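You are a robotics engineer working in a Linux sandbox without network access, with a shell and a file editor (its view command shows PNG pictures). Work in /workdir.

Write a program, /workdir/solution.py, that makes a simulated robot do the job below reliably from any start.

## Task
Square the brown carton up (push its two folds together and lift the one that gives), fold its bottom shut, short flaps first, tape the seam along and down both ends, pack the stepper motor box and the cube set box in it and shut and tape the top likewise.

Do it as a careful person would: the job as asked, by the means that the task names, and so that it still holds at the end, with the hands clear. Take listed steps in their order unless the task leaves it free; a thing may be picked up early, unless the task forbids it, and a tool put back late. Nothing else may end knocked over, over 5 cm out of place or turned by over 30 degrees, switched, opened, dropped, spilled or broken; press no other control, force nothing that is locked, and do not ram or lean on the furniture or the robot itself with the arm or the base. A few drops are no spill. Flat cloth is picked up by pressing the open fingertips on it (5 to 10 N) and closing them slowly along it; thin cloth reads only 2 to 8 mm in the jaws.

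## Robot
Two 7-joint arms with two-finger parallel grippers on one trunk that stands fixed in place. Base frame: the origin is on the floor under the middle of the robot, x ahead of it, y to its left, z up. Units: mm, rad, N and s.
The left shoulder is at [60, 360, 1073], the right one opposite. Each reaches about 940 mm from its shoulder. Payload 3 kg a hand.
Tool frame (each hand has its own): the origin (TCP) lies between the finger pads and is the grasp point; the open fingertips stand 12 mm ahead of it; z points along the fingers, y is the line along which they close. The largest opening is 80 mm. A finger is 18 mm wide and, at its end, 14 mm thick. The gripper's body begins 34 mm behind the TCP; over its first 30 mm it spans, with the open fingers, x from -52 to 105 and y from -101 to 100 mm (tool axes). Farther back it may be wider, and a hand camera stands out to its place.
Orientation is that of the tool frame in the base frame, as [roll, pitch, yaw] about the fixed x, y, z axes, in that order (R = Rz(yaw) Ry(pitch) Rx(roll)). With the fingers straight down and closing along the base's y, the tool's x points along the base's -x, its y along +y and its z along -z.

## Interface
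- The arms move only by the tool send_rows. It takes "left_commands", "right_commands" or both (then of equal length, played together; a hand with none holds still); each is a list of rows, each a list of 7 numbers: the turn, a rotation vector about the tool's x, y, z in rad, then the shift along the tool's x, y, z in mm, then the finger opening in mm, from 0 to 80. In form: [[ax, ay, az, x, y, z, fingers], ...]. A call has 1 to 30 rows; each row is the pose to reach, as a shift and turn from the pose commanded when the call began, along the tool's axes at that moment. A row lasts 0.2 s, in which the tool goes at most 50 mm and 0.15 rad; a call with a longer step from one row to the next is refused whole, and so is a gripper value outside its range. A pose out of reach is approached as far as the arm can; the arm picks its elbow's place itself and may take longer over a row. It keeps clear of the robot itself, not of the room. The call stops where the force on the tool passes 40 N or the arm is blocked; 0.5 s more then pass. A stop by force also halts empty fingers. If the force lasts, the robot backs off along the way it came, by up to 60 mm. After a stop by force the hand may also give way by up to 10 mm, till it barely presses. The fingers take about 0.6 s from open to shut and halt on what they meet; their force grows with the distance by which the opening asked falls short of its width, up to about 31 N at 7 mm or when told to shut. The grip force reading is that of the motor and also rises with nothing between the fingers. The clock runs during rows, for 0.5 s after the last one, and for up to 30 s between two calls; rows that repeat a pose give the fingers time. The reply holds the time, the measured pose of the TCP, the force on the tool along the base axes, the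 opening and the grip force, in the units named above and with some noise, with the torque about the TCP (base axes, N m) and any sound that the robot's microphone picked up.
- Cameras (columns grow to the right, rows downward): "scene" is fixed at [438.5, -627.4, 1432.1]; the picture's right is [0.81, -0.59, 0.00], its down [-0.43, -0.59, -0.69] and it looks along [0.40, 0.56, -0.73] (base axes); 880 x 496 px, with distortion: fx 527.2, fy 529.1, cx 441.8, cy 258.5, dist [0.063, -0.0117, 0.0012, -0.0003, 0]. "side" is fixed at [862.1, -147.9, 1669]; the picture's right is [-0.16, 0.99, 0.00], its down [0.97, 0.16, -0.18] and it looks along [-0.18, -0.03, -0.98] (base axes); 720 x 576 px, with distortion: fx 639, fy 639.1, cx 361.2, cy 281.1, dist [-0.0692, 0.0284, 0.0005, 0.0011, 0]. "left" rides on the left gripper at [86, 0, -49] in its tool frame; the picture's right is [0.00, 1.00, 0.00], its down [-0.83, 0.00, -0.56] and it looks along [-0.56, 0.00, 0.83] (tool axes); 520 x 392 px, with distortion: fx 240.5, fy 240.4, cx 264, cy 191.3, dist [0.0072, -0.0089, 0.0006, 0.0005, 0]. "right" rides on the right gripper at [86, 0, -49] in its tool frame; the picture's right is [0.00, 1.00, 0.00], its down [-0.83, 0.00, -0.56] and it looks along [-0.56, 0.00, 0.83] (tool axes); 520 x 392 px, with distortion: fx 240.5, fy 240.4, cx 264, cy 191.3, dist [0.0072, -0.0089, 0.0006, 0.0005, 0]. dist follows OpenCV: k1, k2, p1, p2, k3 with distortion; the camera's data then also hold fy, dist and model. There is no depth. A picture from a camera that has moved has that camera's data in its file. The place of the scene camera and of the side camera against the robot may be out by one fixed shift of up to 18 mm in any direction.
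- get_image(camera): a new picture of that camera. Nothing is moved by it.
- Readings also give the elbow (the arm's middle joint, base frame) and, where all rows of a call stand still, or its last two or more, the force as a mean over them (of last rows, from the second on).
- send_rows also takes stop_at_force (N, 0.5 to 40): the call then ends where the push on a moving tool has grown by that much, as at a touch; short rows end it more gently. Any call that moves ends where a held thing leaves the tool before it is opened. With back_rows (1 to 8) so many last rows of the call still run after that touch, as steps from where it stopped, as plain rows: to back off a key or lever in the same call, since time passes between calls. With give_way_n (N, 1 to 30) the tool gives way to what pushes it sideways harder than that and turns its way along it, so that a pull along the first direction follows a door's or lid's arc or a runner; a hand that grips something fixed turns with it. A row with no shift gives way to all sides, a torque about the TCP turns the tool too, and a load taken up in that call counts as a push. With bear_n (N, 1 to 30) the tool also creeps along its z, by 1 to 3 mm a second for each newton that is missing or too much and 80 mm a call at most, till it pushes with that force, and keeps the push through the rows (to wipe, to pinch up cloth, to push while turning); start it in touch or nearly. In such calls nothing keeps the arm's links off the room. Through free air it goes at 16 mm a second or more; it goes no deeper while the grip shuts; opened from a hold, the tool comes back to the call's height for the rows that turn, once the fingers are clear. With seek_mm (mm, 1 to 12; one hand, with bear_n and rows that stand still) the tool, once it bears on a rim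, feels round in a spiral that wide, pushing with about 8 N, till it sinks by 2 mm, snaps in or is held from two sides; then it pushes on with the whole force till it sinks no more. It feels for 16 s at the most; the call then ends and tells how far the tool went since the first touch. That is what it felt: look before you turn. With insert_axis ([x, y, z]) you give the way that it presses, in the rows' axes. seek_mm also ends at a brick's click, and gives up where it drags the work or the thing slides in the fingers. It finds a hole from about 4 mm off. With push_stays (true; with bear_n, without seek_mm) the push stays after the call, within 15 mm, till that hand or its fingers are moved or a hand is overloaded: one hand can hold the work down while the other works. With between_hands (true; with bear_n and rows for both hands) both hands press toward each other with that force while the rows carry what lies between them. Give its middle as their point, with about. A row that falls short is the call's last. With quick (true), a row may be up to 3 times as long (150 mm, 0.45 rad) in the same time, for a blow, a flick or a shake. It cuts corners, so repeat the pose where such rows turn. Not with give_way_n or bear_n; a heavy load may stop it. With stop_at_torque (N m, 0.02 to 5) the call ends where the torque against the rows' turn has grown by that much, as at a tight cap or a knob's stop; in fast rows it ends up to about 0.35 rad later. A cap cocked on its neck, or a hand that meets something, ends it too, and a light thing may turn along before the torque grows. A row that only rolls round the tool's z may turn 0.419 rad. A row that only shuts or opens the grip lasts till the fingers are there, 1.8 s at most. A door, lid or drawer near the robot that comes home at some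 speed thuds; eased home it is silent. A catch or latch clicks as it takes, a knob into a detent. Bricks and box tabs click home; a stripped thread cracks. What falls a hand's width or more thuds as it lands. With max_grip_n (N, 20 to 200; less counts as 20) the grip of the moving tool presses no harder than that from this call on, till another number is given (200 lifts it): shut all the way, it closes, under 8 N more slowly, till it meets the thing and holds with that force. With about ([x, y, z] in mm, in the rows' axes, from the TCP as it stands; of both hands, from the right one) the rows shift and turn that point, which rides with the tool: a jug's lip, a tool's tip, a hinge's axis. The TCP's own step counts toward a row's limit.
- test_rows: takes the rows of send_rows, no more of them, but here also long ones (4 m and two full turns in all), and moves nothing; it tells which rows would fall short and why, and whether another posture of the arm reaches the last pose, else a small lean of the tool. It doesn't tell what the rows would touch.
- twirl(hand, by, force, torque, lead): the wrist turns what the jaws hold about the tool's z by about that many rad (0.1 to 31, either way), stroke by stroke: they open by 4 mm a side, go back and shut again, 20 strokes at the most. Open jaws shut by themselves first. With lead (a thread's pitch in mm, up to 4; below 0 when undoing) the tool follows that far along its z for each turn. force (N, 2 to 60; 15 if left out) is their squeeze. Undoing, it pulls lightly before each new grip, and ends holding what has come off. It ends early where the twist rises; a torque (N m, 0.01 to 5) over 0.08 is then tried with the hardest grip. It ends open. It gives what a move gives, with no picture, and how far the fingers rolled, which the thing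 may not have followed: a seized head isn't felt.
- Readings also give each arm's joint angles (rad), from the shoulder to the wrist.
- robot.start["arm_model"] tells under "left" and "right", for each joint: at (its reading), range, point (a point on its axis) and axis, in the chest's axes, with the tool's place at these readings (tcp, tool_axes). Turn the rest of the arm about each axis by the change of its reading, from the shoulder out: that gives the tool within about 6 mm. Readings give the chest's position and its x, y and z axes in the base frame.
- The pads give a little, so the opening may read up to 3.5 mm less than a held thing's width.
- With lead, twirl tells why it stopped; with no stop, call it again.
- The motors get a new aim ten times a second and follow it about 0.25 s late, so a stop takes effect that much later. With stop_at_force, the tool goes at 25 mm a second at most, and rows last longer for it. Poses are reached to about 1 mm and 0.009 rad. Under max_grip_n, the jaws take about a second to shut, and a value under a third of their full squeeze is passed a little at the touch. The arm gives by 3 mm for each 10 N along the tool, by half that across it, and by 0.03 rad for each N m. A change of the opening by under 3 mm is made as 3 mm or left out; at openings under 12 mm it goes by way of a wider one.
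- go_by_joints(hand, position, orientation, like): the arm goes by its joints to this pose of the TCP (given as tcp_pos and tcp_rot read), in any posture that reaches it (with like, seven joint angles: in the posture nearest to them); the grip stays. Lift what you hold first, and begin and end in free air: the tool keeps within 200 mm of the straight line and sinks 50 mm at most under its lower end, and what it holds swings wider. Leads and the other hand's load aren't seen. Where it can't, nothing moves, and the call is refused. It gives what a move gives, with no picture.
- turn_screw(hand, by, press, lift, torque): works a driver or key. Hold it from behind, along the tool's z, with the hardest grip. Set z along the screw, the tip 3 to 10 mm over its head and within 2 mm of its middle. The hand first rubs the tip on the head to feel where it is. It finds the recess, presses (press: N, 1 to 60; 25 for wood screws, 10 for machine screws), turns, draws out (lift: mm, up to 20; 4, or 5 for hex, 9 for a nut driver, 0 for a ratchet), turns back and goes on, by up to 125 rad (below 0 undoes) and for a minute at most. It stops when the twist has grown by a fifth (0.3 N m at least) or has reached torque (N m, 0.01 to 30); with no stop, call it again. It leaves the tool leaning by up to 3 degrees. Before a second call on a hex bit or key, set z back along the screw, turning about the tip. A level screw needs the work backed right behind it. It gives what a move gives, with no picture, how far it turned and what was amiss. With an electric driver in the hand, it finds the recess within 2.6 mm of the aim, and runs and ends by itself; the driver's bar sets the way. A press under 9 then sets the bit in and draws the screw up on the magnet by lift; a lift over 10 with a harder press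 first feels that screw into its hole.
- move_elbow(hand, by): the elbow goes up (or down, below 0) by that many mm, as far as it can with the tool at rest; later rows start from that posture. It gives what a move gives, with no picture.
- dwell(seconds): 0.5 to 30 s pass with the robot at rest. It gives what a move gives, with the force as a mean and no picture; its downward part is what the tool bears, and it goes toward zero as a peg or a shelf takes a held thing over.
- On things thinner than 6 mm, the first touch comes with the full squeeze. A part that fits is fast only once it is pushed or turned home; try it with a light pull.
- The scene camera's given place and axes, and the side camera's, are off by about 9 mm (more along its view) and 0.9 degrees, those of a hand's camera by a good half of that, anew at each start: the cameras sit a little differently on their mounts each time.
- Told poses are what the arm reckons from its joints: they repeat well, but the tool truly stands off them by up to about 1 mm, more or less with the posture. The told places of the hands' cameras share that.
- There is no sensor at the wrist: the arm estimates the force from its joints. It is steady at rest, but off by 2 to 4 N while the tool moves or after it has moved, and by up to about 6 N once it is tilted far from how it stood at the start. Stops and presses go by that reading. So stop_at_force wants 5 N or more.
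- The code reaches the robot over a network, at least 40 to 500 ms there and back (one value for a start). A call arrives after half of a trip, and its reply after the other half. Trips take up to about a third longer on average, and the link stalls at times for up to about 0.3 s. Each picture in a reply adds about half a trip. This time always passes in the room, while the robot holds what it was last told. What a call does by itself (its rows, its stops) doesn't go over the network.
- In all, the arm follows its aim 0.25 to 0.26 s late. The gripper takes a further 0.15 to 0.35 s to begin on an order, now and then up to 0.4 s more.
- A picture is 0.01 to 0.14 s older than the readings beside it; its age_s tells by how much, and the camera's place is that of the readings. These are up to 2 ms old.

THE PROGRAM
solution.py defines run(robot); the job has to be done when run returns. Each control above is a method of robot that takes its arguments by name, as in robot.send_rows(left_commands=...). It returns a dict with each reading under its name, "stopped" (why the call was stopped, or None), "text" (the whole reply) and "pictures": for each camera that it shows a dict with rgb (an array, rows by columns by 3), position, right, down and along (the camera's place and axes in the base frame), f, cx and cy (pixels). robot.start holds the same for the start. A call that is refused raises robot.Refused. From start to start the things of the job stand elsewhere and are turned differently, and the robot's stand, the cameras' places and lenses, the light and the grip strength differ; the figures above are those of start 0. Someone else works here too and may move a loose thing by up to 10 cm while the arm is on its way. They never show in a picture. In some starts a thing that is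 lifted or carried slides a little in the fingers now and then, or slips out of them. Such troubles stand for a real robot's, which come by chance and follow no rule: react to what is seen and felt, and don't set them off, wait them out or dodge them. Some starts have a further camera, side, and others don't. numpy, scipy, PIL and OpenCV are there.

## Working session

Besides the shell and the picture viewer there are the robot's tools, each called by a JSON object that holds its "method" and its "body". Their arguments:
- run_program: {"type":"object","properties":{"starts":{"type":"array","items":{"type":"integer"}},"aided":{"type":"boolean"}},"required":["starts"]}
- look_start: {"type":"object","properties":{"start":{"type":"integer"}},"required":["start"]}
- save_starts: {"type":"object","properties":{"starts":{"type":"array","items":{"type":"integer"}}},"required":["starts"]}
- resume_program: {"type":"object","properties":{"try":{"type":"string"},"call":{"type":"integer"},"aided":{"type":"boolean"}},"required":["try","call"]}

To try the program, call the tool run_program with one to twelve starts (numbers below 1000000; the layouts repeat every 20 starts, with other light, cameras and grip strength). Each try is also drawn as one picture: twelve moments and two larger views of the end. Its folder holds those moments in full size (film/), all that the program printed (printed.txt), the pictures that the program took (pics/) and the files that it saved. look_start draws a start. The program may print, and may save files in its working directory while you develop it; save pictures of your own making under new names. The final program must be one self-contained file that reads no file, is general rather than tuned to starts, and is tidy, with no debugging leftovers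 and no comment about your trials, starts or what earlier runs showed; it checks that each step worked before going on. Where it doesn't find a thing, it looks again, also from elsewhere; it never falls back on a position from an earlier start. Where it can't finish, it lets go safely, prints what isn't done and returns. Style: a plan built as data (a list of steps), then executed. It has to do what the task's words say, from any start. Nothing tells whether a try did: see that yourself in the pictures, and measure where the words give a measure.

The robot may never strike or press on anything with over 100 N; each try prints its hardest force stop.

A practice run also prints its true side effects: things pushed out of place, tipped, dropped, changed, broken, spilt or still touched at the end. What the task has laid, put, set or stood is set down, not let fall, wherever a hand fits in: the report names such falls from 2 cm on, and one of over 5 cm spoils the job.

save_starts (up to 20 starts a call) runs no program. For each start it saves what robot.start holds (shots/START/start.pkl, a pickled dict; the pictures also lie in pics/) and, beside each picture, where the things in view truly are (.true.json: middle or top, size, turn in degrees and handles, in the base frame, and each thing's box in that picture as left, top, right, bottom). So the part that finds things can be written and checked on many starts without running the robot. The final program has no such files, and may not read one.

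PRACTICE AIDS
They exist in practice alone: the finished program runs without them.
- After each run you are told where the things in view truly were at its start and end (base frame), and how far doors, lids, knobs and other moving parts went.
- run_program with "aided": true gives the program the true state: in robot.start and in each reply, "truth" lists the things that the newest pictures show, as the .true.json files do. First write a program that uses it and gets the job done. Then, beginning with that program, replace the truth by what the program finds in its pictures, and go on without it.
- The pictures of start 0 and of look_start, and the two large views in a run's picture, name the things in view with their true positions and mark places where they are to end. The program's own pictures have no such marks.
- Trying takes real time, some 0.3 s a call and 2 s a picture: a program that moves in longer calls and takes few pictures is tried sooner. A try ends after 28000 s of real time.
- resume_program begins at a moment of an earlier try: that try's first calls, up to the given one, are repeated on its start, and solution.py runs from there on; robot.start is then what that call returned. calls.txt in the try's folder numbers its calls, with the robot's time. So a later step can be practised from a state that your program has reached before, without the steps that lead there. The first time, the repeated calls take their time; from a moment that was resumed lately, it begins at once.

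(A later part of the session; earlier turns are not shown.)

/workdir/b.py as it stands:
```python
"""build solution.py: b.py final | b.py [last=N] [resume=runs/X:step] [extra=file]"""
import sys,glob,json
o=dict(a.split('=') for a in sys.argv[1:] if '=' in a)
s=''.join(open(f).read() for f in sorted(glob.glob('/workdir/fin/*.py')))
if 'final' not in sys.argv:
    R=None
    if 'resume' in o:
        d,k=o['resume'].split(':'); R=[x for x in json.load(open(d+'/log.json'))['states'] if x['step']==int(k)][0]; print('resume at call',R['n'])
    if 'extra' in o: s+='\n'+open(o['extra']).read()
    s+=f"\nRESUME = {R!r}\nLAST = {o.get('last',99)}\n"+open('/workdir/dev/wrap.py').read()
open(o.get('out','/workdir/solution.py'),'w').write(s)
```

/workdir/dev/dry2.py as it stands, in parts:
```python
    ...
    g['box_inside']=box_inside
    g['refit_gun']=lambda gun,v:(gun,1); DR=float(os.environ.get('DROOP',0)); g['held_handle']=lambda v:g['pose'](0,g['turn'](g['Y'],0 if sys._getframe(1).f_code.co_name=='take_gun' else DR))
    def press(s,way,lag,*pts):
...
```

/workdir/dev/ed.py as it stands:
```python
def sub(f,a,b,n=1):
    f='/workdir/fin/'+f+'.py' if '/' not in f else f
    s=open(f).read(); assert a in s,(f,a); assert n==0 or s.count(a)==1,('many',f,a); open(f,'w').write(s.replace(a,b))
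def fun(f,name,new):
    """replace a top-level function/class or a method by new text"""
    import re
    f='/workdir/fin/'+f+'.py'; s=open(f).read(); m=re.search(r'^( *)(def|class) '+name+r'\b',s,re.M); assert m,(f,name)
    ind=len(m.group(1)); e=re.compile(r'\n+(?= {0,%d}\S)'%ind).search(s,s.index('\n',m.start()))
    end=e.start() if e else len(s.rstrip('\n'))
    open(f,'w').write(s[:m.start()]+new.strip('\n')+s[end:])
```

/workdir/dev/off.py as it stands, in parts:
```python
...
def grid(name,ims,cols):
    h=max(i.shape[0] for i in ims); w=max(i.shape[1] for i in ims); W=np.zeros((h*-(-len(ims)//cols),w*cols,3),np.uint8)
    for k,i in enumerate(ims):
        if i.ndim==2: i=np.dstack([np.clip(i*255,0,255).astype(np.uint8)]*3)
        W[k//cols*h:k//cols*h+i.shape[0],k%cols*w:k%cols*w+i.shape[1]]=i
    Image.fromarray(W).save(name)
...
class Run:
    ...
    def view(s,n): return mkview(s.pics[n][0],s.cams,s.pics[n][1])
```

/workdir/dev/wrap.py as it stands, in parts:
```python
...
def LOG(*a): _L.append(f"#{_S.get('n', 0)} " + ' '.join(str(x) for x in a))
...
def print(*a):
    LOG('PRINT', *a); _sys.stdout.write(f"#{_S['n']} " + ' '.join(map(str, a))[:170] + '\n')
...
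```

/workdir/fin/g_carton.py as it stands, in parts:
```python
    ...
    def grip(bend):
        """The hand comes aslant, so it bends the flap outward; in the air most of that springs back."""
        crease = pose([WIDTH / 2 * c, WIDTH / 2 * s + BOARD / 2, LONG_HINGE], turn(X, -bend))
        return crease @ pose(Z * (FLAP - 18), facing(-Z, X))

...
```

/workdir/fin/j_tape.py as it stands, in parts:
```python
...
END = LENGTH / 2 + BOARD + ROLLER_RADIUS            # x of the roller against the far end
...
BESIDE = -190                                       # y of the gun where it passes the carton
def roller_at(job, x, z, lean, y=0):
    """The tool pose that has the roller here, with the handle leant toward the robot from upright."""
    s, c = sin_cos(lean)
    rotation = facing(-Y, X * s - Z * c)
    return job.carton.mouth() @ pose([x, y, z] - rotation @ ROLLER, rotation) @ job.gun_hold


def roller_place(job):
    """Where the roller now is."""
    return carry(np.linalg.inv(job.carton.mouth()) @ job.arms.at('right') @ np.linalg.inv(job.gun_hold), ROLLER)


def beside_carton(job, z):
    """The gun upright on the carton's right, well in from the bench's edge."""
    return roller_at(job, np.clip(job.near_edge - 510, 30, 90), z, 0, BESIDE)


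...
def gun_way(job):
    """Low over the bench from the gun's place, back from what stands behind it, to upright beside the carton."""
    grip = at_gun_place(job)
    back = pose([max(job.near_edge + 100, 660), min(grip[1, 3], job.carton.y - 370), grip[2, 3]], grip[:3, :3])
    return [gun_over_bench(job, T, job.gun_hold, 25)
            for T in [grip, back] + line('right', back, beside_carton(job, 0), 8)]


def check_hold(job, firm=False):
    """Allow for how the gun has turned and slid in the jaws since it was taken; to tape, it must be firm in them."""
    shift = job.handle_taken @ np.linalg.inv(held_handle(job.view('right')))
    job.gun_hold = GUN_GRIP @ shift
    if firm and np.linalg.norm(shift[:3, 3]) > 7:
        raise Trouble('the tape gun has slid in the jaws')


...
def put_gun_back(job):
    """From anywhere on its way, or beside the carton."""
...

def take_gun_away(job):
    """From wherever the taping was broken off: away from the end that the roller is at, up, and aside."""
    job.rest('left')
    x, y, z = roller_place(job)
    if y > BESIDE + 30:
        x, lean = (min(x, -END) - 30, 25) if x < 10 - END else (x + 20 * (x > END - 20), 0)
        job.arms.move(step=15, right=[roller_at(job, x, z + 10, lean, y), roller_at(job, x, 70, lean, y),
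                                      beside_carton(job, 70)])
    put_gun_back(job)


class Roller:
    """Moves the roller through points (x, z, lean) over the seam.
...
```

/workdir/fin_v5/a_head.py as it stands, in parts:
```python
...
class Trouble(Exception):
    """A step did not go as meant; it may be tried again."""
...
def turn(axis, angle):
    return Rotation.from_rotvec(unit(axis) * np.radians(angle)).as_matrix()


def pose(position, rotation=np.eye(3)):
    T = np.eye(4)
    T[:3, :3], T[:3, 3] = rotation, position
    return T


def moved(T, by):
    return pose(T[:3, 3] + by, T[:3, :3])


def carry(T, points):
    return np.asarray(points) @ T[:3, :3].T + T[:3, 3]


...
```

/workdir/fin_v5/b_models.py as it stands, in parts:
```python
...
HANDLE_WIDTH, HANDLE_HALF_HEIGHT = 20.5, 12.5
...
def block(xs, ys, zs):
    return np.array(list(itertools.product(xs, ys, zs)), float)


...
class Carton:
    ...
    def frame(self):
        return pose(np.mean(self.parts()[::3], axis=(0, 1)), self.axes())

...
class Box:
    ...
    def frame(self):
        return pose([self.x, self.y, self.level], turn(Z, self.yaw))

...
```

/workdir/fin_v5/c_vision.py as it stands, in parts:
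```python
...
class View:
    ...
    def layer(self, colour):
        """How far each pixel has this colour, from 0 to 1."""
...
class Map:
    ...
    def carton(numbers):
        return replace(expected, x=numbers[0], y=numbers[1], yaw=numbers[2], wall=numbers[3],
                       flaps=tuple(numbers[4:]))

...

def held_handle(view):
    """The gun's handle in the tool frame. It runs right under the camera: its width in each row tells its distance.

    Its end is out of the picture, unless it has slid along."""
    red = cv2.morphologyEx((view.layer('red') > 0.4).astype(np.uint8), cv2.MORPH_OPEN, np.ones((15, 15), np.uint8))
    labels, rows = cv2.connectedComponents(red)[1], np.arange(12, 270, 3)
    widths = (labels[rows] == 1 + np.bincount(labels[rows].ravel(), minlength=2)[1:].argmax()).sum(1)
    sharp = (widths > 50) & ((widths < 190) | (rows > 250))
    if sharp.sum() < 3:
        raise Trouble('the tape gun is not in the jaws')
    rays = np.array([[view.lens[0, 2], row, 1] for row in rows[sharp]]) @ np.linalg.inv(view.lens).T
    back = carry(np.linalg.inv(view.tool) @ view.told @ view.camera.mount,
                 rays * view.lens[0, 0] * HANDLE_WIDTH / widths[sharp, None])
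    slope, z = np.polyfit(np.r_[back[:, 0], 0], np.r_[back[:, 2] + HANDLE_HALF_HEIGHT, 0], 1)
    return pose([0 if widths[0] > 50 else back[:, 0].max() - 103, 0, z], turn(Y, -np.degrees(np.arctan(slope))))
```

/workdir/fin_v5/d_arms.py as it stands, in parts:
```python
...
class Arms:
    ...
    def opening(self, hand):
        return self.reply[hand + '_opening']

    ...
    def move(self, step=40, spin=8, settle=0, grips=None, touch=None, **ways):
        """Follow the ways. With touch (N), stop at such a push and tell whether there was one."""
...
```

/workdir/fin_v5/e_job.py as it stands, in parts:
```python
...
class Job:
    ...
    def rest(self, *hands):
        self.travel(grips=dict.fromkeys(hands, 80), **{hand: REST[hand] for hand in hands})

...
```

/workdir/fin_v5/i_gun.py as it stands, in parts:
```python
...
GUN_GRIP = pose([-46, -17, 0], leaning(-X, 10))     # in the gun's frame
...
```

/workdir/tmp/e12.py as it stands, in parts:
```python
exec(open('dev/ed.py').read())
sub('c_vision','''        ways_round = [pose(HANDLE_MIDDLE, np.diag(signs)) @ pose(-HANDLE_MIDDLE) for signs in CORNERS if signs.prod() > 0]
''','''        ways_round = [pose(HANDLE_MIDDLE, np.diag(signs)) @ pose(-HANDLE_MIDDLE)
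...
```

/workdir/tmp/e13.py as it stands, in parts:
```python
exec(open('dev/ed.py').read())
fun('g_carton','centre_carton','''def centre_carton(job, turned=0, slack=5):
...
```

View /workdir/runs/050_start40/film.png

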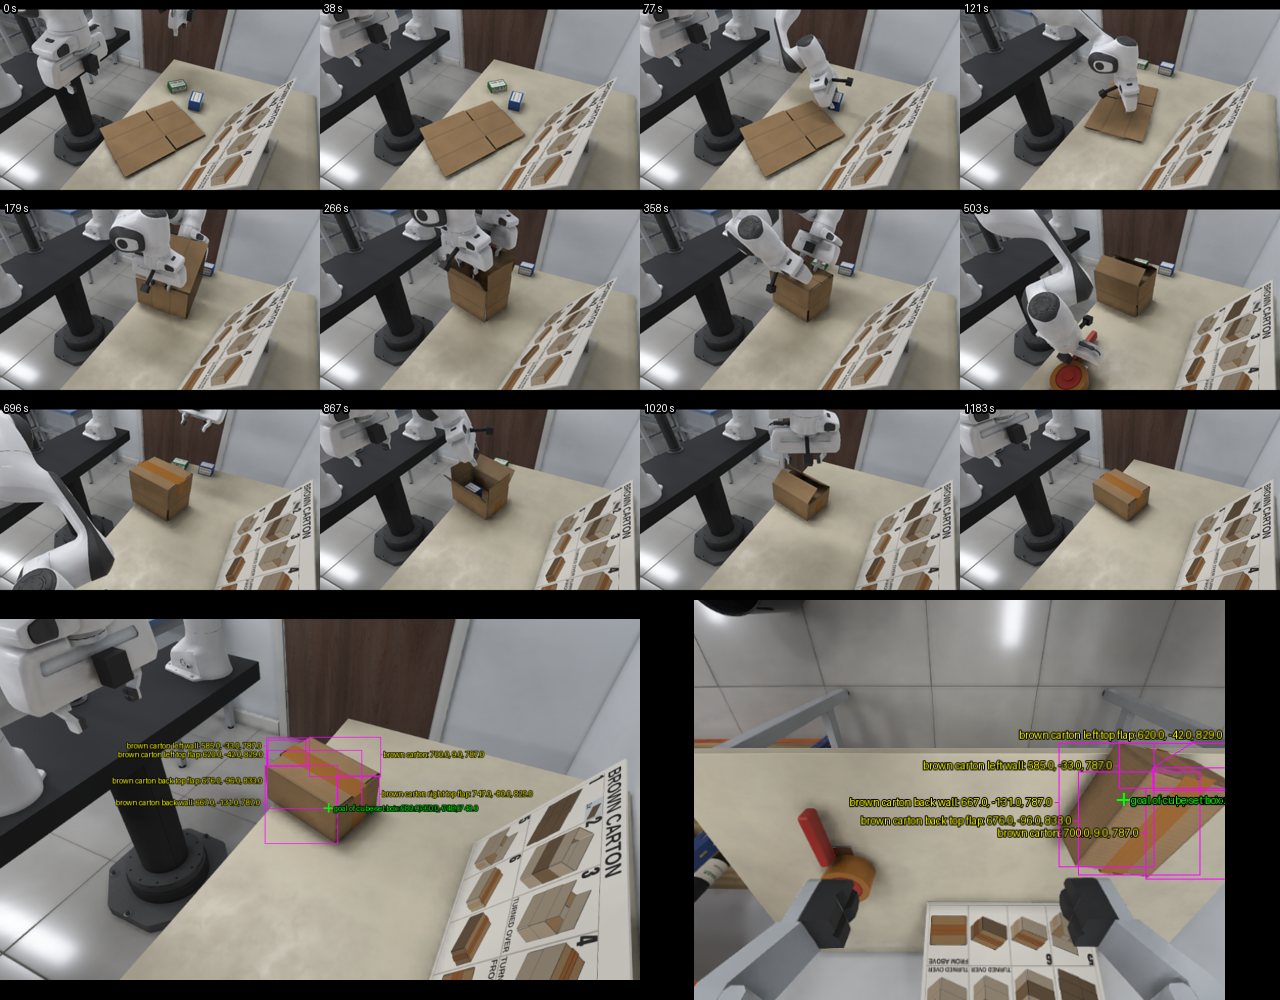

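```bash
cd /workdir && cat dev/off.py | head -60; python - <<'EOF'
exec(open('dev/off.py').read())
R=Run('050_start40')
ims=[]
import glob
print(sorted(glob.glob('runs/050_start40/pics/4[0-2]*_right.png')))
for f in sorted(glob.glob('runs/050_start40/pics/4[0-2]*_right.png'))[:4]: ims.append(cv2.imread(f))
cv2.imwrite('tmp/m.png',np.hstack(ims))
EOF
```

```text
"""offline helpers on the final program's parts"""
import json,glob,pickle,time,sys
from PIL import Image
for f in sorted(glob.glob('/workdir/fin/[abc]_*.py')): exec(open(f).read())
np.set_printoptions(precision=2,suppress=True,linewidth=170)
def loadp(path):
    p=json.load(open(path.replace('.png','.json'))); p['rgb']=np.array(Image.open(path).convert('RGB')); return p
def toolof(p):
    R=np.column_stack([p['right'],p['down'],p['along']])@CAMERA_AXES.T; return pose(np.array(p['position'])-R@CAMERA_PLACE,R)
def mkview(path,cams,opening=80):
    p=loadp(path); v=View(p,cams['left' if 'left' in path else 'right'],toolof(p),opening); v.rgb=cv2.undistort(p['rgb'],v.lens,np.array(p['dist'])); v.name=path; return v
def draw(v,parts,col=(255,0,255),sc=2,img=None):
    im=cv2.resize(v.rgb,None,fx=sc,fy=sc,interpolation=cv2.INTER_CUBIC) if img is None else img
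    for part in parts:
        c=np.clip(v.project(part),-3000,3000); cv2.polylines(im,[cv2.convexHull(np.round(((c+.5)*sc-.5)*8).astype(np.int32))],True,col,1,cv2.LINE_AA,3)
    return im
def grid(name,ims,cols):
    h=max(i.shape[0] for i in ims); w=max(i.shape[1] for i in ims); W=np.zeros((h*-(-len(ims)//cols),w*cols,3),np.uint8)
    for k,i in enumerate(ims):
        if i.ndim==2: i=np.dstack([np.clip(i*255,0,255).astype(np.uint8)]*3)
        W[k//cols*h:k//cols*h+i.shape[0],k%cols*w:k%cols*w+i.shape[1]]=i
    Image.fromarray(W).save(name)
def unpack(v):
    if not isinstance(v,dict): return v
    k=v.get('_')
    if k is None: return {a:unpack(x) for a,x in v.items()}
    if k=='array': return np.array(v['v'])
    if k=='Camera': c=Camera(); vars(c).update(unpack(v['v'])); return c
    x=[unpack(y) for y in v['v']]
    return tuple(x) if k=='tuple' else x if k=='list' else globals()[k](*x)
class Run:
    def __init__(s,d):
        s.d=d=d if '/' in d else '/workdir/runs/'+d; s.log=json.load(open(d+'/log.json'))
        s.states={x['step']:unpack(x['state']) for x in s.log['states']}; s.cams=s.states[max(s.states)]['cameras']
        fs=[f for f in sorted(glob.glob(d+'/pics/*.png'),key=lambda f:int(f.split('/')[-1].split('_')[0]))]
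        fs=fs[-len(s.log['pics']):]; s.pics={p[0]:(f,p[2],p[3]) for f,p in zip(fs,s.log['pics'])}
        assert all(p[1] in f for f,p in zip(fs,s.log['pics']))
    def view(s,n): return mkview(s.pics[n][0],s.cams,s.pics[n][1])
['runs/050_start40/pics/405_right.png', 'runs/050_start40/pics/415_right.png', 'runs/050_start40/pics/429_right.png']
```

View /workdir/tmp/m.png

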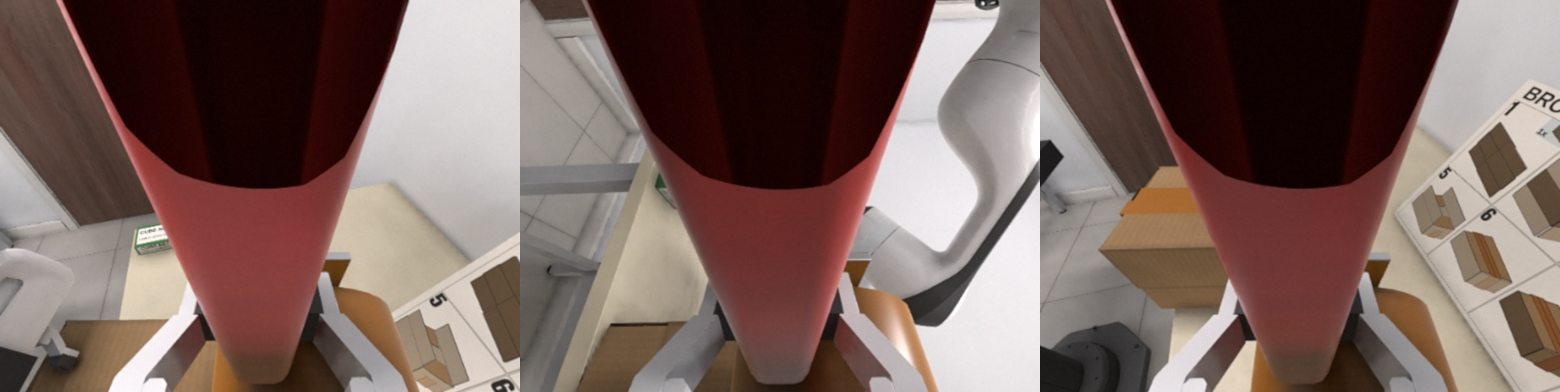

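```bash
cd /workdir && python - <<'EOF'
exec(open('dev/off.py').read())
R=Run('050_start40')
vs=[R.view(n) for n in (196,199,201,205)]
grid('tmp/m.png',[v.rgb for v in vs]+[v.layer('red') for v in vs],4)
EOF
```

```text
(no output)
```

View /workdir/tmp/m.png

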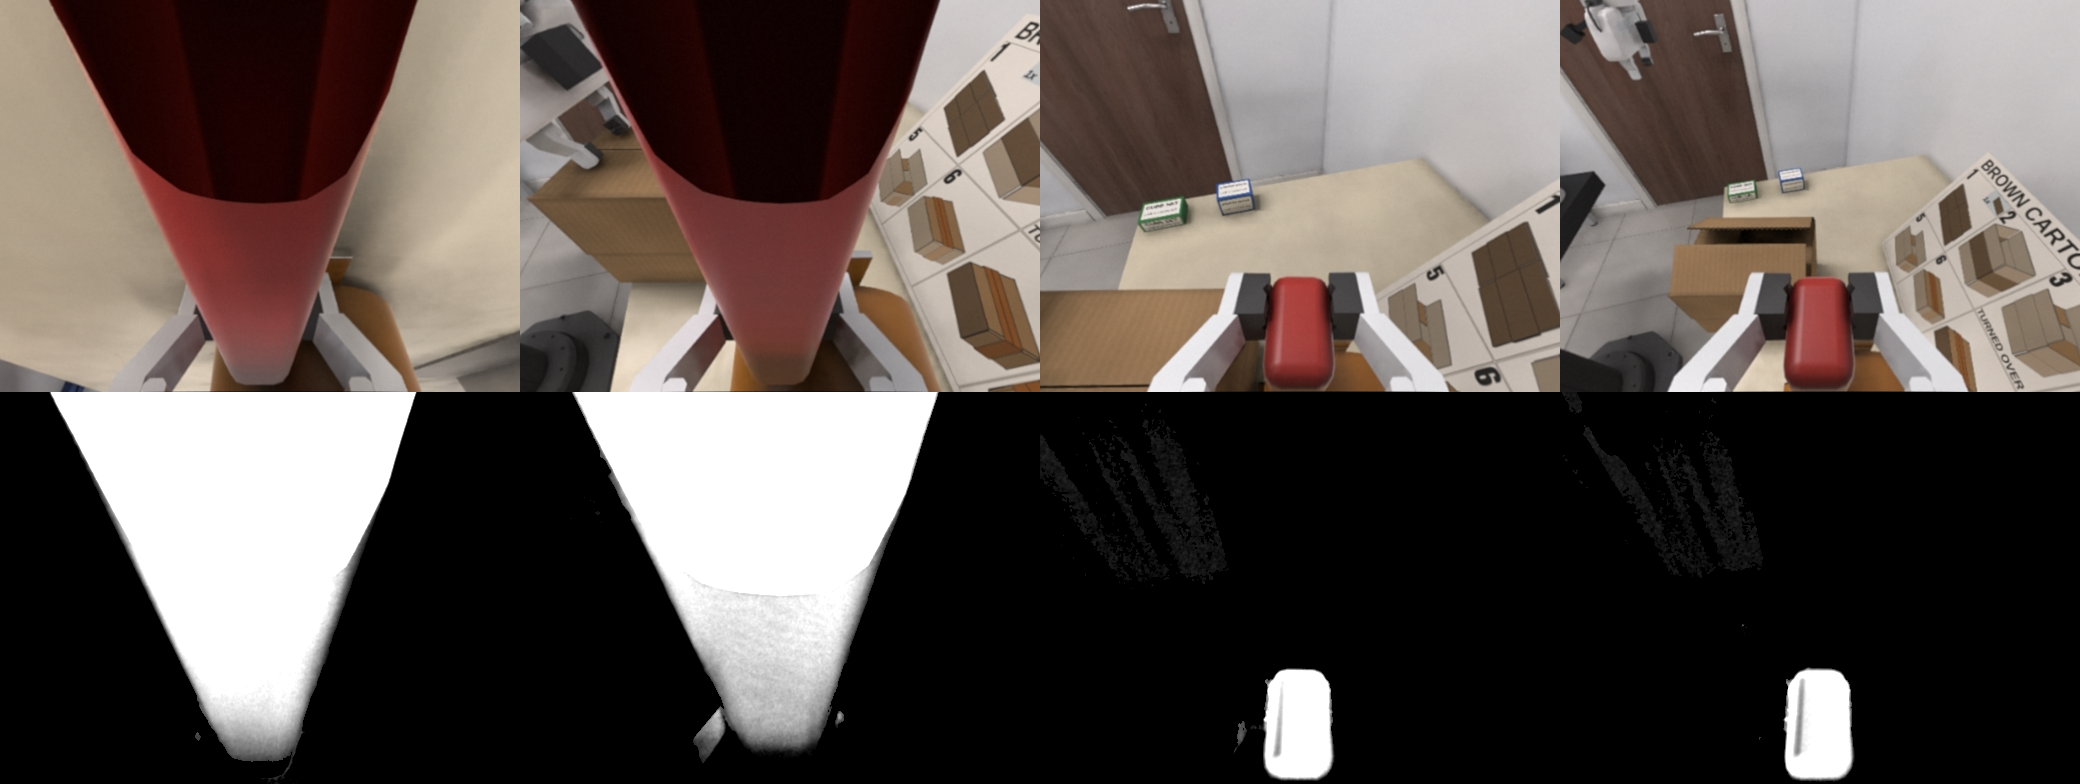

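```bash
cd /workdir && cat > tmp/e14.py <<'EOF'
exec(open('dev/ed.py').read())
fun('c_vision','held_handle','''def held_handle(view):
    """The gun's handle in the tool frame. It runs right under the camera: its width in each row tells its distance.

    Its end is out of the picture unless it has slid along; if little of it shows, the jaws have it by that end."""
    red = cv2.morphologyEx((view.layer('red') > 0.4).astype(np.uint8), cv2.MORPH_OPEN, np.ones((15, 15), np.uint8))
    labels, rows = cv2.connectedComponents(red)[1], np.arange(12, 270, 3)
    widths = (labels[rows] == 1 + np.bincount(labels[rows].ravel(), minlength=2)[1:].argmax()).sum(1)
    sharp = (widths > 50) & ((widths < 190) | (rows > 250))
    rays = block([view.lens[0, 2]], rows, [1])[sharp] @ np.linalg.inv(view.lens).T
    back = carry(np.linalg.inv(view.tool) @ view.told @ view.camera.mount,
                 rays * view.lens[0, 0] * HANDLE_WIDTH / widths[sharp, None])
    slide = 0 if widths[0] > 50 and sharp.any() else back[:, 0].max(initial=11) - 103
    slope, z = -0.18, 0
    if slide > -55:
        slope, z = np.polyfit(np.r_[back[:, 0], 0], np.r_[back[:, 2] + HANDLE_HALF_HEIGHT, 0], 1)
    return pose([slide, 0, z + slope * slide], turn(Y, -np.degrees(np.arctan(slope))))
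''')
sub('j_tape','''    shift = job.handle_taken @ np.linalg.inv(held_handle(job.view('right')))
''','''    if job.arms.opening('right') < 15:
        raise Trouble('the tape gun is not in the jaws')
    shift = job.handle_taken @ np.linalg.inv(held_handle(job.view('right')))
''')
sub('j_tape','''    back = pose([max(job.near_edge + 100, 660), min(grip[1, 3], job.carton.y - 370), grip[2, 3]], grip[:3, :3])
''','''    x, y, _ = (job.gun @ GUN_GRIP)[:3, 3]
    back = moved(grip, [max(job.near_edge + 100, 660) - x, min(job.carton.y - 370 - y, 0), 0])
''')
fun('j_tape','take_gun_away','''def take_gun_away(job):
    """From wherever the taping was broken off: off the face that the roller is at, and aside."""
    job.rest('left')
    check_hold(job)
    x, y, z = roller_place(job)
    if y > BESIDE + 30:
        x, z, lean = (END + 20, z + 10, 0) if x > END - 20 else (-END - 30, z + 10, 25) if x < 10 - END else (x, 70, 0)
        job.arms.move(step=15, right=[roller_at(job, x, z, lean, y), roller_at(job, x, z, lean, min(y, -125)),
                                      beside_carton(job, z)])
    put_gun_back(job)
''')
EOF
python tmp/e14.py; cat > dev/inject3.py <<'EOF'

# practice only: let the gun slide at the far wall; break off at the near wall and on the top
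_INJ = {'slide': 0, 'near': 0, 'top': 0}
_press0 = Roller.press
def _press(self, way, lag, *points):
    job = self.job; top = job.carton.other_flaps == 90
    if way == (-1, 0) and _INJ['slide'] < 2 and not top:
        _INJ['slide'] += 1; LOG('INJECT slide')
        for o in (26, 0):
            try: job.arms.move(settle=3 if o else 5, grips={'right': o}, right=job.arms.aim['right'])
            except Trouble: pass
    if way == (1, 0) and top and not _INJ['near']:
        _INJ['near'] = 1; raise Trouble('injected stop at the near wall')
    return _press0(self, way, lag, *points)
Roller.press = _press
EOF
python - <<'EOF'
exec(open('/workdir/dev/off.py').read())
R=Run('050_start40')
for n in (196,199,201,205): T=held_handle(R.view(n)); print(n,T[:3,3],np.degrees(np.arcsin(T[2,0])))
import re
for run in ('044_start15','044_start18'):
    R=Run(run)
    for l in open(R.d+'/log.txt'):
        m=re.match(r'#(\d+) = held_handle T\[(-[\d.]+),',l)
        if m and int(m[1]) in R.pics: T=held_handle(R.view(int(m[1]))); print(run,l.strip(),T[:3,3],np.degrees(np.arcsin(T[2,0])))
EOF
awk 'length>120' fin/*.py; DROOP=8 timeout 250 python dev/dry2.py 9 2>&1 | grep -v "joints\|take " | cut -c1-180
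```

```text
196 [ 0.    0.   -0.04] -10.479997032550951
199 [0.   0.   0.01] -10.682327919605948
201 [-92.     0.    16.56] -10.203973721731682
205 [-92.     0.    16.56] -10.203973721731682
044_start18 #204 = held_handle T[-0,-0,-0.4] y0.0 z-10.4 0.0s [0.   0.   0.58] -10.102131161890334
044_start18 #268 = held_handle T[-0,-0,-0.2] y0.0 z-10.4 0.0s [0.   0.   0.47] -10.147066180747077
044_start18 #484 = held_handle T[-0,-0,-0] y0.0 z-10.5 0.0s [0.   0.   0.66] -10.310042155344888
044_start18 #550 = held_handle T[-0,-0,-0.3] y0.0 z-10.4 0.0s [0.   0.   0.52] -10.159102496455155
044_start18 #585 = held_handle T[-0,-0,-0.1] y0.0 z-17.9 0.0s [0.  0.  0.1] -17.554993639895894
=== layout 9
roll_carton turn_over   #226  {} (168, 'fin', 'fin') l m0.07 [703.  29. 859.] [ 0.2  0.7  0.2  1.8  1.9  0.7 -3.6] r m0.37 [ 666. -168.  859.] [ 0.2  0.5  0.   2.1  2.   0.7 -3.3]
roll_carton turn_over   #227  {} (132, 'fin', 'fin') l m0.07 [699.  11. 859.] [ 0.3  0.7  0.1  1.8  1.9  0.7 -3.6] r m0.37 [ 670. -151.  859.] [ 0.3  0.5 -0.   2.1  2.   0.7 -3.3]
travel come_to_carton roll_carton turn_over   #237  {} (162, 'cam', 'cam') l m0.00 [682. 104. 854.] [ 0.8  0.7 -0.6  2.   2.3  1.1 -3.6] r m0.00 [ 661. -191.  854.] [ 0.4  0.5 -0.3
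roll_carton turn_over   #240  {} (168, 'fin', 'fin') l m0.00 [679.  57. 844.] [ 0.9  0.8 -0.6  2.   2.4  1.1 -3.6] r m0.00 [ 665. -143.  844.] [ 0.5  0.6 -0.3  2.1  2.3  0.9 -3.6]
roll_carton turn_over   #241  {} (132, 'fin', 'fin') l m0.00 [677.  39. 844.] [ 0.9  0.8 -0.6  2.   2.4  1.1 -3.6] r m0.00 [ 666. -125.  844.] [ 0.6  0.6 -0.4  2.1  2.3  0.9 -3.6]
roll_carton turn_over   #242  {} (132, 'fin', 'fin') l m0.00 [677.  39. 856.] [ 0.9  0.7 -0.6  2.   2.4  1.  -3.6] r m0.03 [ 666. -125.  856.] [ 0.7  0.6 -0.4  2.1  2.3  0.9 -3.6]
The carton is packed, shut and taped.
calls 414
```

```bash
cd /workdir && python b.py extra=dev/inject3.py && python -m py_compile solution.py
```

```text
(no output)
```

{"method": "run_program", "body": {"starts": [49,45,40,18], "aided": true}}

```text
start 49: the program ran to its end; ended at 1732 s after 710 calls; force stops 0; side effects: none; picture: runs/051_start49/film.png
truly, at the start (base frame, mm): brown carton middle [685.0, -207.0, 742.0], turned -76.0 degrees; stepper motor box middle [628.0, -1.0, 765.0], turned 151.0 degrees; brown carton inside top [646.0, -216.0, 813.0], turned -76.0 degrees; cube set box middle [816.0, 277.0, 755.0], turned -24.0 degrees; brown carton back bottom flap middle [639.0, -362.0, 751.0], turned to 0.0 degrees (shut 90.0, open 0.0); brown carton front bottom flap middle [606.0, -226.0, 742.0], turned to 0.0 degrees (shut 90.0, open 0.0); brown carton left bottom flap middle [602.0, -196.0, 748.0], turned to 0.0 degrees (shut 90.0, open 0.0); brown carton back wall middle [718.0, -343.0, 751.0], turned to 178.0 degrees (shut 90.0, open 0.0); brown carton right bottom flap middle [650.0, -390.0, 744.0], turned to -0.0 degrees (shut 90.0, open 0.0); brown carton left wall middle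 [677.0, -177.0, 748.0], turned to 2.0 degrees (shut 90.0, open 0.0); brown carton back top flap middle [797.0, -323.0, 751.0], turned to 0.0 degrees (shut 90.0, open 0.0); brown carton left top flap middle [753.0, -159.0, 748.0], turned to 0.0 degrees (shut 90.0, open 0.0); brown carton front top flap middle [764.0, -187.0, 742.0], turned to 0.0 degrees (shut 90.0, open 0.0); red tape gun middle [809.0, -494.0, 769.0], turned 12.0 degrees
truly, at the end (base frame, mm): brown carton middle [700.0, 0.0, 787.0], turned -10.0 degrees; stepper motor box middle [651.0, -65.0, 772.0], turned -11.0 degrees; brown carton inside top [687.0, -70.0, 748.0], turned -10.0 degrees; cube set box middle [728.0, -80.0, 762.0], turned -10.0 degrees; brown carton back top flap middle [686.0, -107.0, 833.0], turned to 90.1 degrees (shut 90.0, open 0.0); brown carton back wall middle [680.0, -142.0, 787.0], turned to 92.6 degrees (shut 90.0, open 0.0); brown carton left top flap middle [625.0, -57.0, 829.0], turned to 90.0 degrees (shut 90.0, open 0.0); brown carton left wall middle [590.0, -52.0, 787.0], turned to 87.4 degrees (shut 90.0, open 0.0)
truly, parts that move: brown carton back bottom flap turns from 90 (shut) to 0 (open) degrees: 0 at the start, -51.6 to 90.5 on the way, 90 at the end; brown carton front bottom flap turns from 90 (shut) to 0 (open) degrees: 0 at the start, -53.9 to 90.4 on the way, 90 at the end; brown carton left bottom flap turns from 90 (shut) to 0 (open) degrees: 0 at the start, 0 to 154.7 on the way, 89.7 at the end; brown carton back wall turns from 90 (shut) to 0 (open) degrees: 178 at the start, 45 to 178 on the way, 92.6 at the end; brown carton right bottom flap turns from 90 (shut) to 0 (open) degrees: -0 at the start, -0 to 157.4 on the way, 89.7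 at the end; brown carton left wall turns from 90 (shut) to 0 (open) degrees: 2 at the start, 2 to 135 on the way, 87.4 at the end; brown carton back top flap turns from 90 (shut) to 0 (open) degrees: 0 at the start, -67.8 to 91.2 on the way, 90.1 at the end; brown carton left top flap turns from 90 (shut) to 0 (open) degrees: 0 at the start, 0 to 115.6 on the way, 90 at the end
#209 Trouble (tape the bottom): the tape gun has slid in the jaws.
#250 Trouble (tape the bottom): the tape gun has slid in the jaws.
#311 Trouble (tape the bottom): the tape gun has slid in the jaws.
#610 Trouble (tape the top): injected stop at the near wall.
#710 The carton is packed, shut and taped.

start 45: the program ran to its end; ended at 1386 s after 664 calls; force stops 0; side effects: none; picture: runs/051_start45/film.png
truly, at the start (base frame, mm): brown carton middle [723.0, -180.0, 742.0], turned -98.0 degrees; stepper motor box middle [770.0, -10.0, 765.0], turned 113.0 degrees; brown carton inside top [683.0, -174.0, 813.0], turned -98.0 degrees; cube set box middle [680.0, 98.0, 755.0], turned 0.0 degrees; brown carton back bottom flap middle [623.0, -307.0, 751.0], turned to 0.0 degrees (shut 90.0, open 0.0); brown carton right bottom flap middle [623.0, -338.0, 744.0], turned to -0.0 degrees (shut 90.0, open 0.0); brown carton back wall middle [704.0, -318.0, 751.0], turned to 178.0 degrees (shut 90.0, open 0.0); brown carton right wall middle [700.0, -348.0, 744.0], turned to 2.0 degrees (shut 90.0, open 0.0); brown carton front bottom flap middle [642.0, -169.0, 742.0], turned to 0.0 degrees (shut 90.0, open 0.0); brown carton left bottom flap middle [650.0, -140.0, 748.0], turned to 0.0 degrees (shut 90.0, open 0.0); brown carton right top flap middle [777.0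, -359.0, 744.0], turned to -0.0 degrees (shut 90.0, open 0.0); brown carton left wall middle [727.0, -150.0, 748.0], turned to 2.0 degrees (shut 90.0, open 0.0); brown carton back top flap middle [784.0, -329.0, 751.0], turned to 0.0 degrees (shut 90.0, open 0.0)
truly, at the end (base frame, mm): brown carton middle [702.0, 0.0, 787.0], turned -11.0 degrees; stepper motor box middle [652.0, -71.0, 772.0], turned -11.0 degrees; brown carton inside top [688.0, -71.0, 748.0], turned -11.0 degrees; cube set box middle [730.0, -88.0, 762.0], turned -13.0 degrees; brown carton back top flap middle [688.0, -107.0, 833.0], turned to 90.1 degrees (shut 90.0, open 0.0); brown carton back wall middle [681.0, -142.0, 787.0], turned to 92.6 degrees (shut 90.0, open 0.0); brown carton left top flap middle [626.0, -57.0, 829.0], turned to 89.9 degrees (shut 90.0, open 0.0); brown carton left wall middle [591.0, -52.0, 787.0], turned to 87.4 degrees (shut 90.0, open 0.0)
truly, parts that move: brown carton back bottom flap turns from 90 (shut) to 0 (open) degrees: 0 at the start, -52.5 to 90.5 on the way, 90 at the end; brown carton right bottom flap turns from 90 (shut) to 0 (open) degrees: -0 at the start, -0 to 157.7 on the way, 89.7 at the end; brown carton back wall turns from 90 (shut) to 0 (open) degrees: 178 at the start, 45 to 178 on the way, 92.6 at the end; brown carton right wall turns from 90 (shut) to 0 (open) degrees: 2 at the start, 2 to 135 on the way, 87.4 at the end; brown carton front bottom flap turns from 90 (shut) to 0 (open) degrees: 0 at the start, -49.3 to 90.5 on the way, 90 at the end; brown carton left bottom flap turns from 90 (shut) to 0 (open) degrees: 0 at the start, 0 to 156.7 on the way, 89.7 at the end; brown carton right top flap turns from 90 (shut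) to 0 (open) degrees: -0 at the start, -0 to 123.8 on the way, 89.9 at the end; brown carton left wall turns from 90 (shut) to 0 (open) degrees: 2 at the start, 2 to 135 on the way, 87.4 at the end
#207 Trouble (tape the bottom): the tape gun has slid in the jaws.
#252 Trouble (tape the bottom): the tape gun has slid in the jaws.
#566 Trouble (tape the top): injected stop at the near wall.
#664 The carton is packed, shut and taped.

start 40: the program ran to its end; ended at 1400 s after 698 calls; force stops 0; side effects: none; picture: runs/051_start40/film.png
truly, at the start (base frame, mm): brown carton middle [774.0, -180.0, 742.0], turned -122.0 degrees; stepper motor box middle [830.0, -15.0, 765.0], turned 98.0 degrees; brown carton inside top [740.0, -159.0, 813.0], turned -122.0 degrees; cube set box middle [712.0, 57.0, 755.0], turned 45.0 degrees; brown carton right bottom flap middle [618.0, -284.0, 744.0], turned to -0.0 degrees (shut 90.0, open 0.0); brown carton back bottom flap middle [631.0, -256.0, 751.0], turned to 0.0 degrees (shut 90.0, open 0.0); brown carton right wall middle [684.0, -325.0, 744.0], turned to 2.0 degrees (shut 90.0, open 0.0); brown carton back wall middle [700.0, -299.0, 751.0], turned to 178.0 degrees (shut 90.0, open 0.0); brown carton right top flap middle [749.0, -365.0, 744.0], turned to -0.0 degrees (shut 90.0, open 0.0); brown carton back top flap middle [769.0, -342.0, 751.0], turned to 0.0 degrees (shut 90.0, open 0.0); brown carton left bottom flap middle [724.0, -114.0, 748.0], turned to 0.0 degrees (shut 90.0, open 0.0); brown carton front bottom flap middle [705.0, -137.0, 742.0], turned to 0.0 degrees (shut 90.0, open 0.0); brown carton left wall middle [790.0, -155.0, 748.0], turned to 2.0 degrees (shut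 90.0, open 0.0); brown carton front top flap middle [843.0, -223.0, 742.0], turned to 0.0 degrees (shut 90.0, open 0.0); brown carton left top flap middle [855.0, -196.0, 748.0], turned to 0.0 degrees (shut 90.0, open 0.0)
truly, at the end (base frame, mm): brown carton middle [696.0, 1.0, 787.0], turned -10.0 degrees; stepper motor box middle [649.0, -66.0, 772.0], turned 170.0 degrees; brown carton inside top [683.0, -69.0, 748.0], turned -10.0 degrees; cube set box middle [728.0, -83.0, 762.0], turned -12.0 degrees; brown carton back top flap middle [682.0, -106.0, 833.0], turned to 90.1 degrees (shut 90.0, open 0.0); brown carton back wall middle [676.0, -141.0, 787.0], turned to 92.6 degrees (shut 90.0, open 0.0); brown carton left top flap middle [621.0, -56.0, 829.0], turned to 89.9 degrees (shut 90.0, open 0.0); brown carton left wall middle [585.0, -51.0, 787.0], turned to 87.4 degrees (shut 90.0, open 0.0); brown carton right top flap middle [751.0, -83.0, 829.0], turned to 89.9 degrees (shut 90.0, open 0.0)
truly, parts that move: brown carton right bottom flap turns from 90 (shut) to 0 (open) degrees: -0 at the start, -0 to 157.2 on the way, 89.7 at the end; brown carton back bottom flap turns from 90 (shut) to 0 (open) degrees: 0 at the start, -49.7 to 90.5 on the way, 90 at the end; brown carton right wall turns from 90 (shut) to 0 (open) degrees: 2 at the start, 2 to 135 on the way, 87.4 at the end; brown carton back wall turns from 90 (shut) to 0 (open) degrees: 178 at the start, 45 to 178 on the way, 92.6 at the end; brown carton right top flap turns from 90 (shut) to 0 (open) degrees: -0 at the start, -0 to 121.7 on the way, 89.9 at the end; brown carton back top flap turns from 90 (shut) to 0 (open) degrees: 0 at the start, -68.7 to 91.2 on the way,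 90.1 at the end; brown carton left bottom flap turns from 90 (shut) to 0 (open) degrees: 0 at the start, 0 to 157 on the way, 89.7 at the end; brown carton front bottom flap turns from 90 (shut) to 0 (open) degrees: 0 at the start, -56.7 to 90.5 on the way, 90 at the end
#42 Trouble (move the boxes out of the way): stopped in row 11 (left hand): the held thing left the tool.
#243 Trouble (tape the bottom): the tape gun has slid in the jaws.
#288 Trouble (tape the bottom): the tape gun has slid in the jaws.
#601 Trouble (tape the top): injected stop at the near wall.
#698 The carton is packed, shut and taped.

start 18: the program ran to its end; ended at 1416 s after 695 calls; force stops 0; side effects: none; picture: runs/051_start18/film.png
truly, at the start (base frame, mm): brown carton middle [707.0, -183.0, 742.0], turned -89.0 degrees; stepper motor box middle [700.0, -24.0, 765.0], turned -25.0 degrees; brown carton inside top [667.0, -184.0, 813.0], turned -89.0 degrees; cube set box middle [859.0, 204.0, 755.0], turned -65.0 degrees; brown carton front bottom flap middle [626.0, -184.0, 742.0], turned to 0.0 degrees (shut 90.0, open 0.0); brown carton left bottom flap middle [629.0, -154.0, 748.0], turned to 0.0 degrees (shut 90.0, open 0.0); brown carton back bottom flap middle [628.0, -324.0, 751.0], turned to 0.0 degrees (shut 90.0, open 0.0); brown carton right bottom flap middle [632.0, -354.0, 744.0], turned to -0.0 degrees (shut 90.0, open 0.0); brown carton left wall middle [706.0, -153.0, 748.0], turned to 2.0 degrees (shut 90.0, open 0.0); brown carton back wall middle [709.0, -323.0, 751.0], turned to 178.0 degrees (shut 90.0, open 0.0); brown carton right wall middle [710.0, -353.0, 744.0], turned to 2.0 degrees (shut 90.0, open 0.0); brown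 carton left top flap middle [784.0, -151.0, 748.0], turned to 0.0 degrees (shut 90.0, open 0.0); brown carton front top flap middle [788.0, -182.0, 742.0], turned to 0.0 degrees (shut 90.0, open 0.0); brown carton back top flap middle [791.0, -321.0, 751.0], turned to 0.0 degrees (shut 90.0, open 0.0); brown carton right top flap middle [787.0, -352.0, 744.0], turned to -0.0 degrees (shut 90.0, open 0.0)
truly, at the end (base frame, mm): brown carton middle [699.0, 0.0, 787.0], turned -11.0 degrees; stepper motor box middle [651.0, -68.0, 772.0], turned -10.0 degrees; brown carton inside top [686.0, -70.0, 748.0], turned -11.0 degrees; cube set box middle [728.0, -83.0, 762.0], turned 169.0 degrees; brown carton back top flap middle [685.0, -107.0, 833.0], turned to 90.1 degrees (shut 90.0, open 0.0); brown carton back wall middle [678.0, -142.0, 787.0], turned to 92.6 degrees (shut 90.0, open 0.0); brown carton left top flap middle [624.0, -57.0, 829.0], turned to 89.9 degrees (shut 90.0, open 0.0); brown carton left wall middle [589.0, -51.0, 787.0], turned to 87.4 degrees (shut 90.0, open 0.0)
truly, parts that move: brown carton front bottom flap turns from 90 (shut) to 0 (open) degrees: 0 at the start, -51.5 to 90.4 on the way, 90 at the end; brown carton left bottom flap turns from 90 (shut) to 0 (open) degrees: 0 at the start, 0 to 154.2 on the way, 89.7 at the end; brown carton back bottom flap turns from 90 (shut) to 0 (open) degrees: 0 at the start, -52.5 to 90.5 on the way, 90 at the end; brown carton right bottom flap turns from 90 (shut) to 0 (open) degrees: -0 at the start, -0 to 157.9 on the way, 89.7 at the end; brown carton left wall turns from 90 (shut) to 0 (open) degrees: 2 at the start, 2 to 135 on the way, 87.4 at the end; brown carton back wall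 turns from 90 (shut) to 0 (open) degrees: 178 at the start, 45 to 178 on the way, 92.6 at the end; brown carton right wall turns from 90 (shut) to 0 (open) degrees: 2 at the start, 2 to 135 on the way, 87.4 at the end; brown carton left top flap turns from 90 (shut) to 0 (open) degrees: 0 at the start, 0 to 114.1 on the way, 89.9 at the end
#53 Trouble (move the boxes out of the way): the stepper motor box is not where it was.
#211 Trouble (tape the bottom): the tape gun has slid in the jaws.
#256 Trouble (tape the bottom): the tape gun has slid in the jaws.
#437 Trouble (pack the stepper motor box): stopped in row 4 (left hand): the held thing left the tool.
#594 Trouble (tape the top): injected stop at the near wall.
#695 The carton is packed, shut and taped.
```

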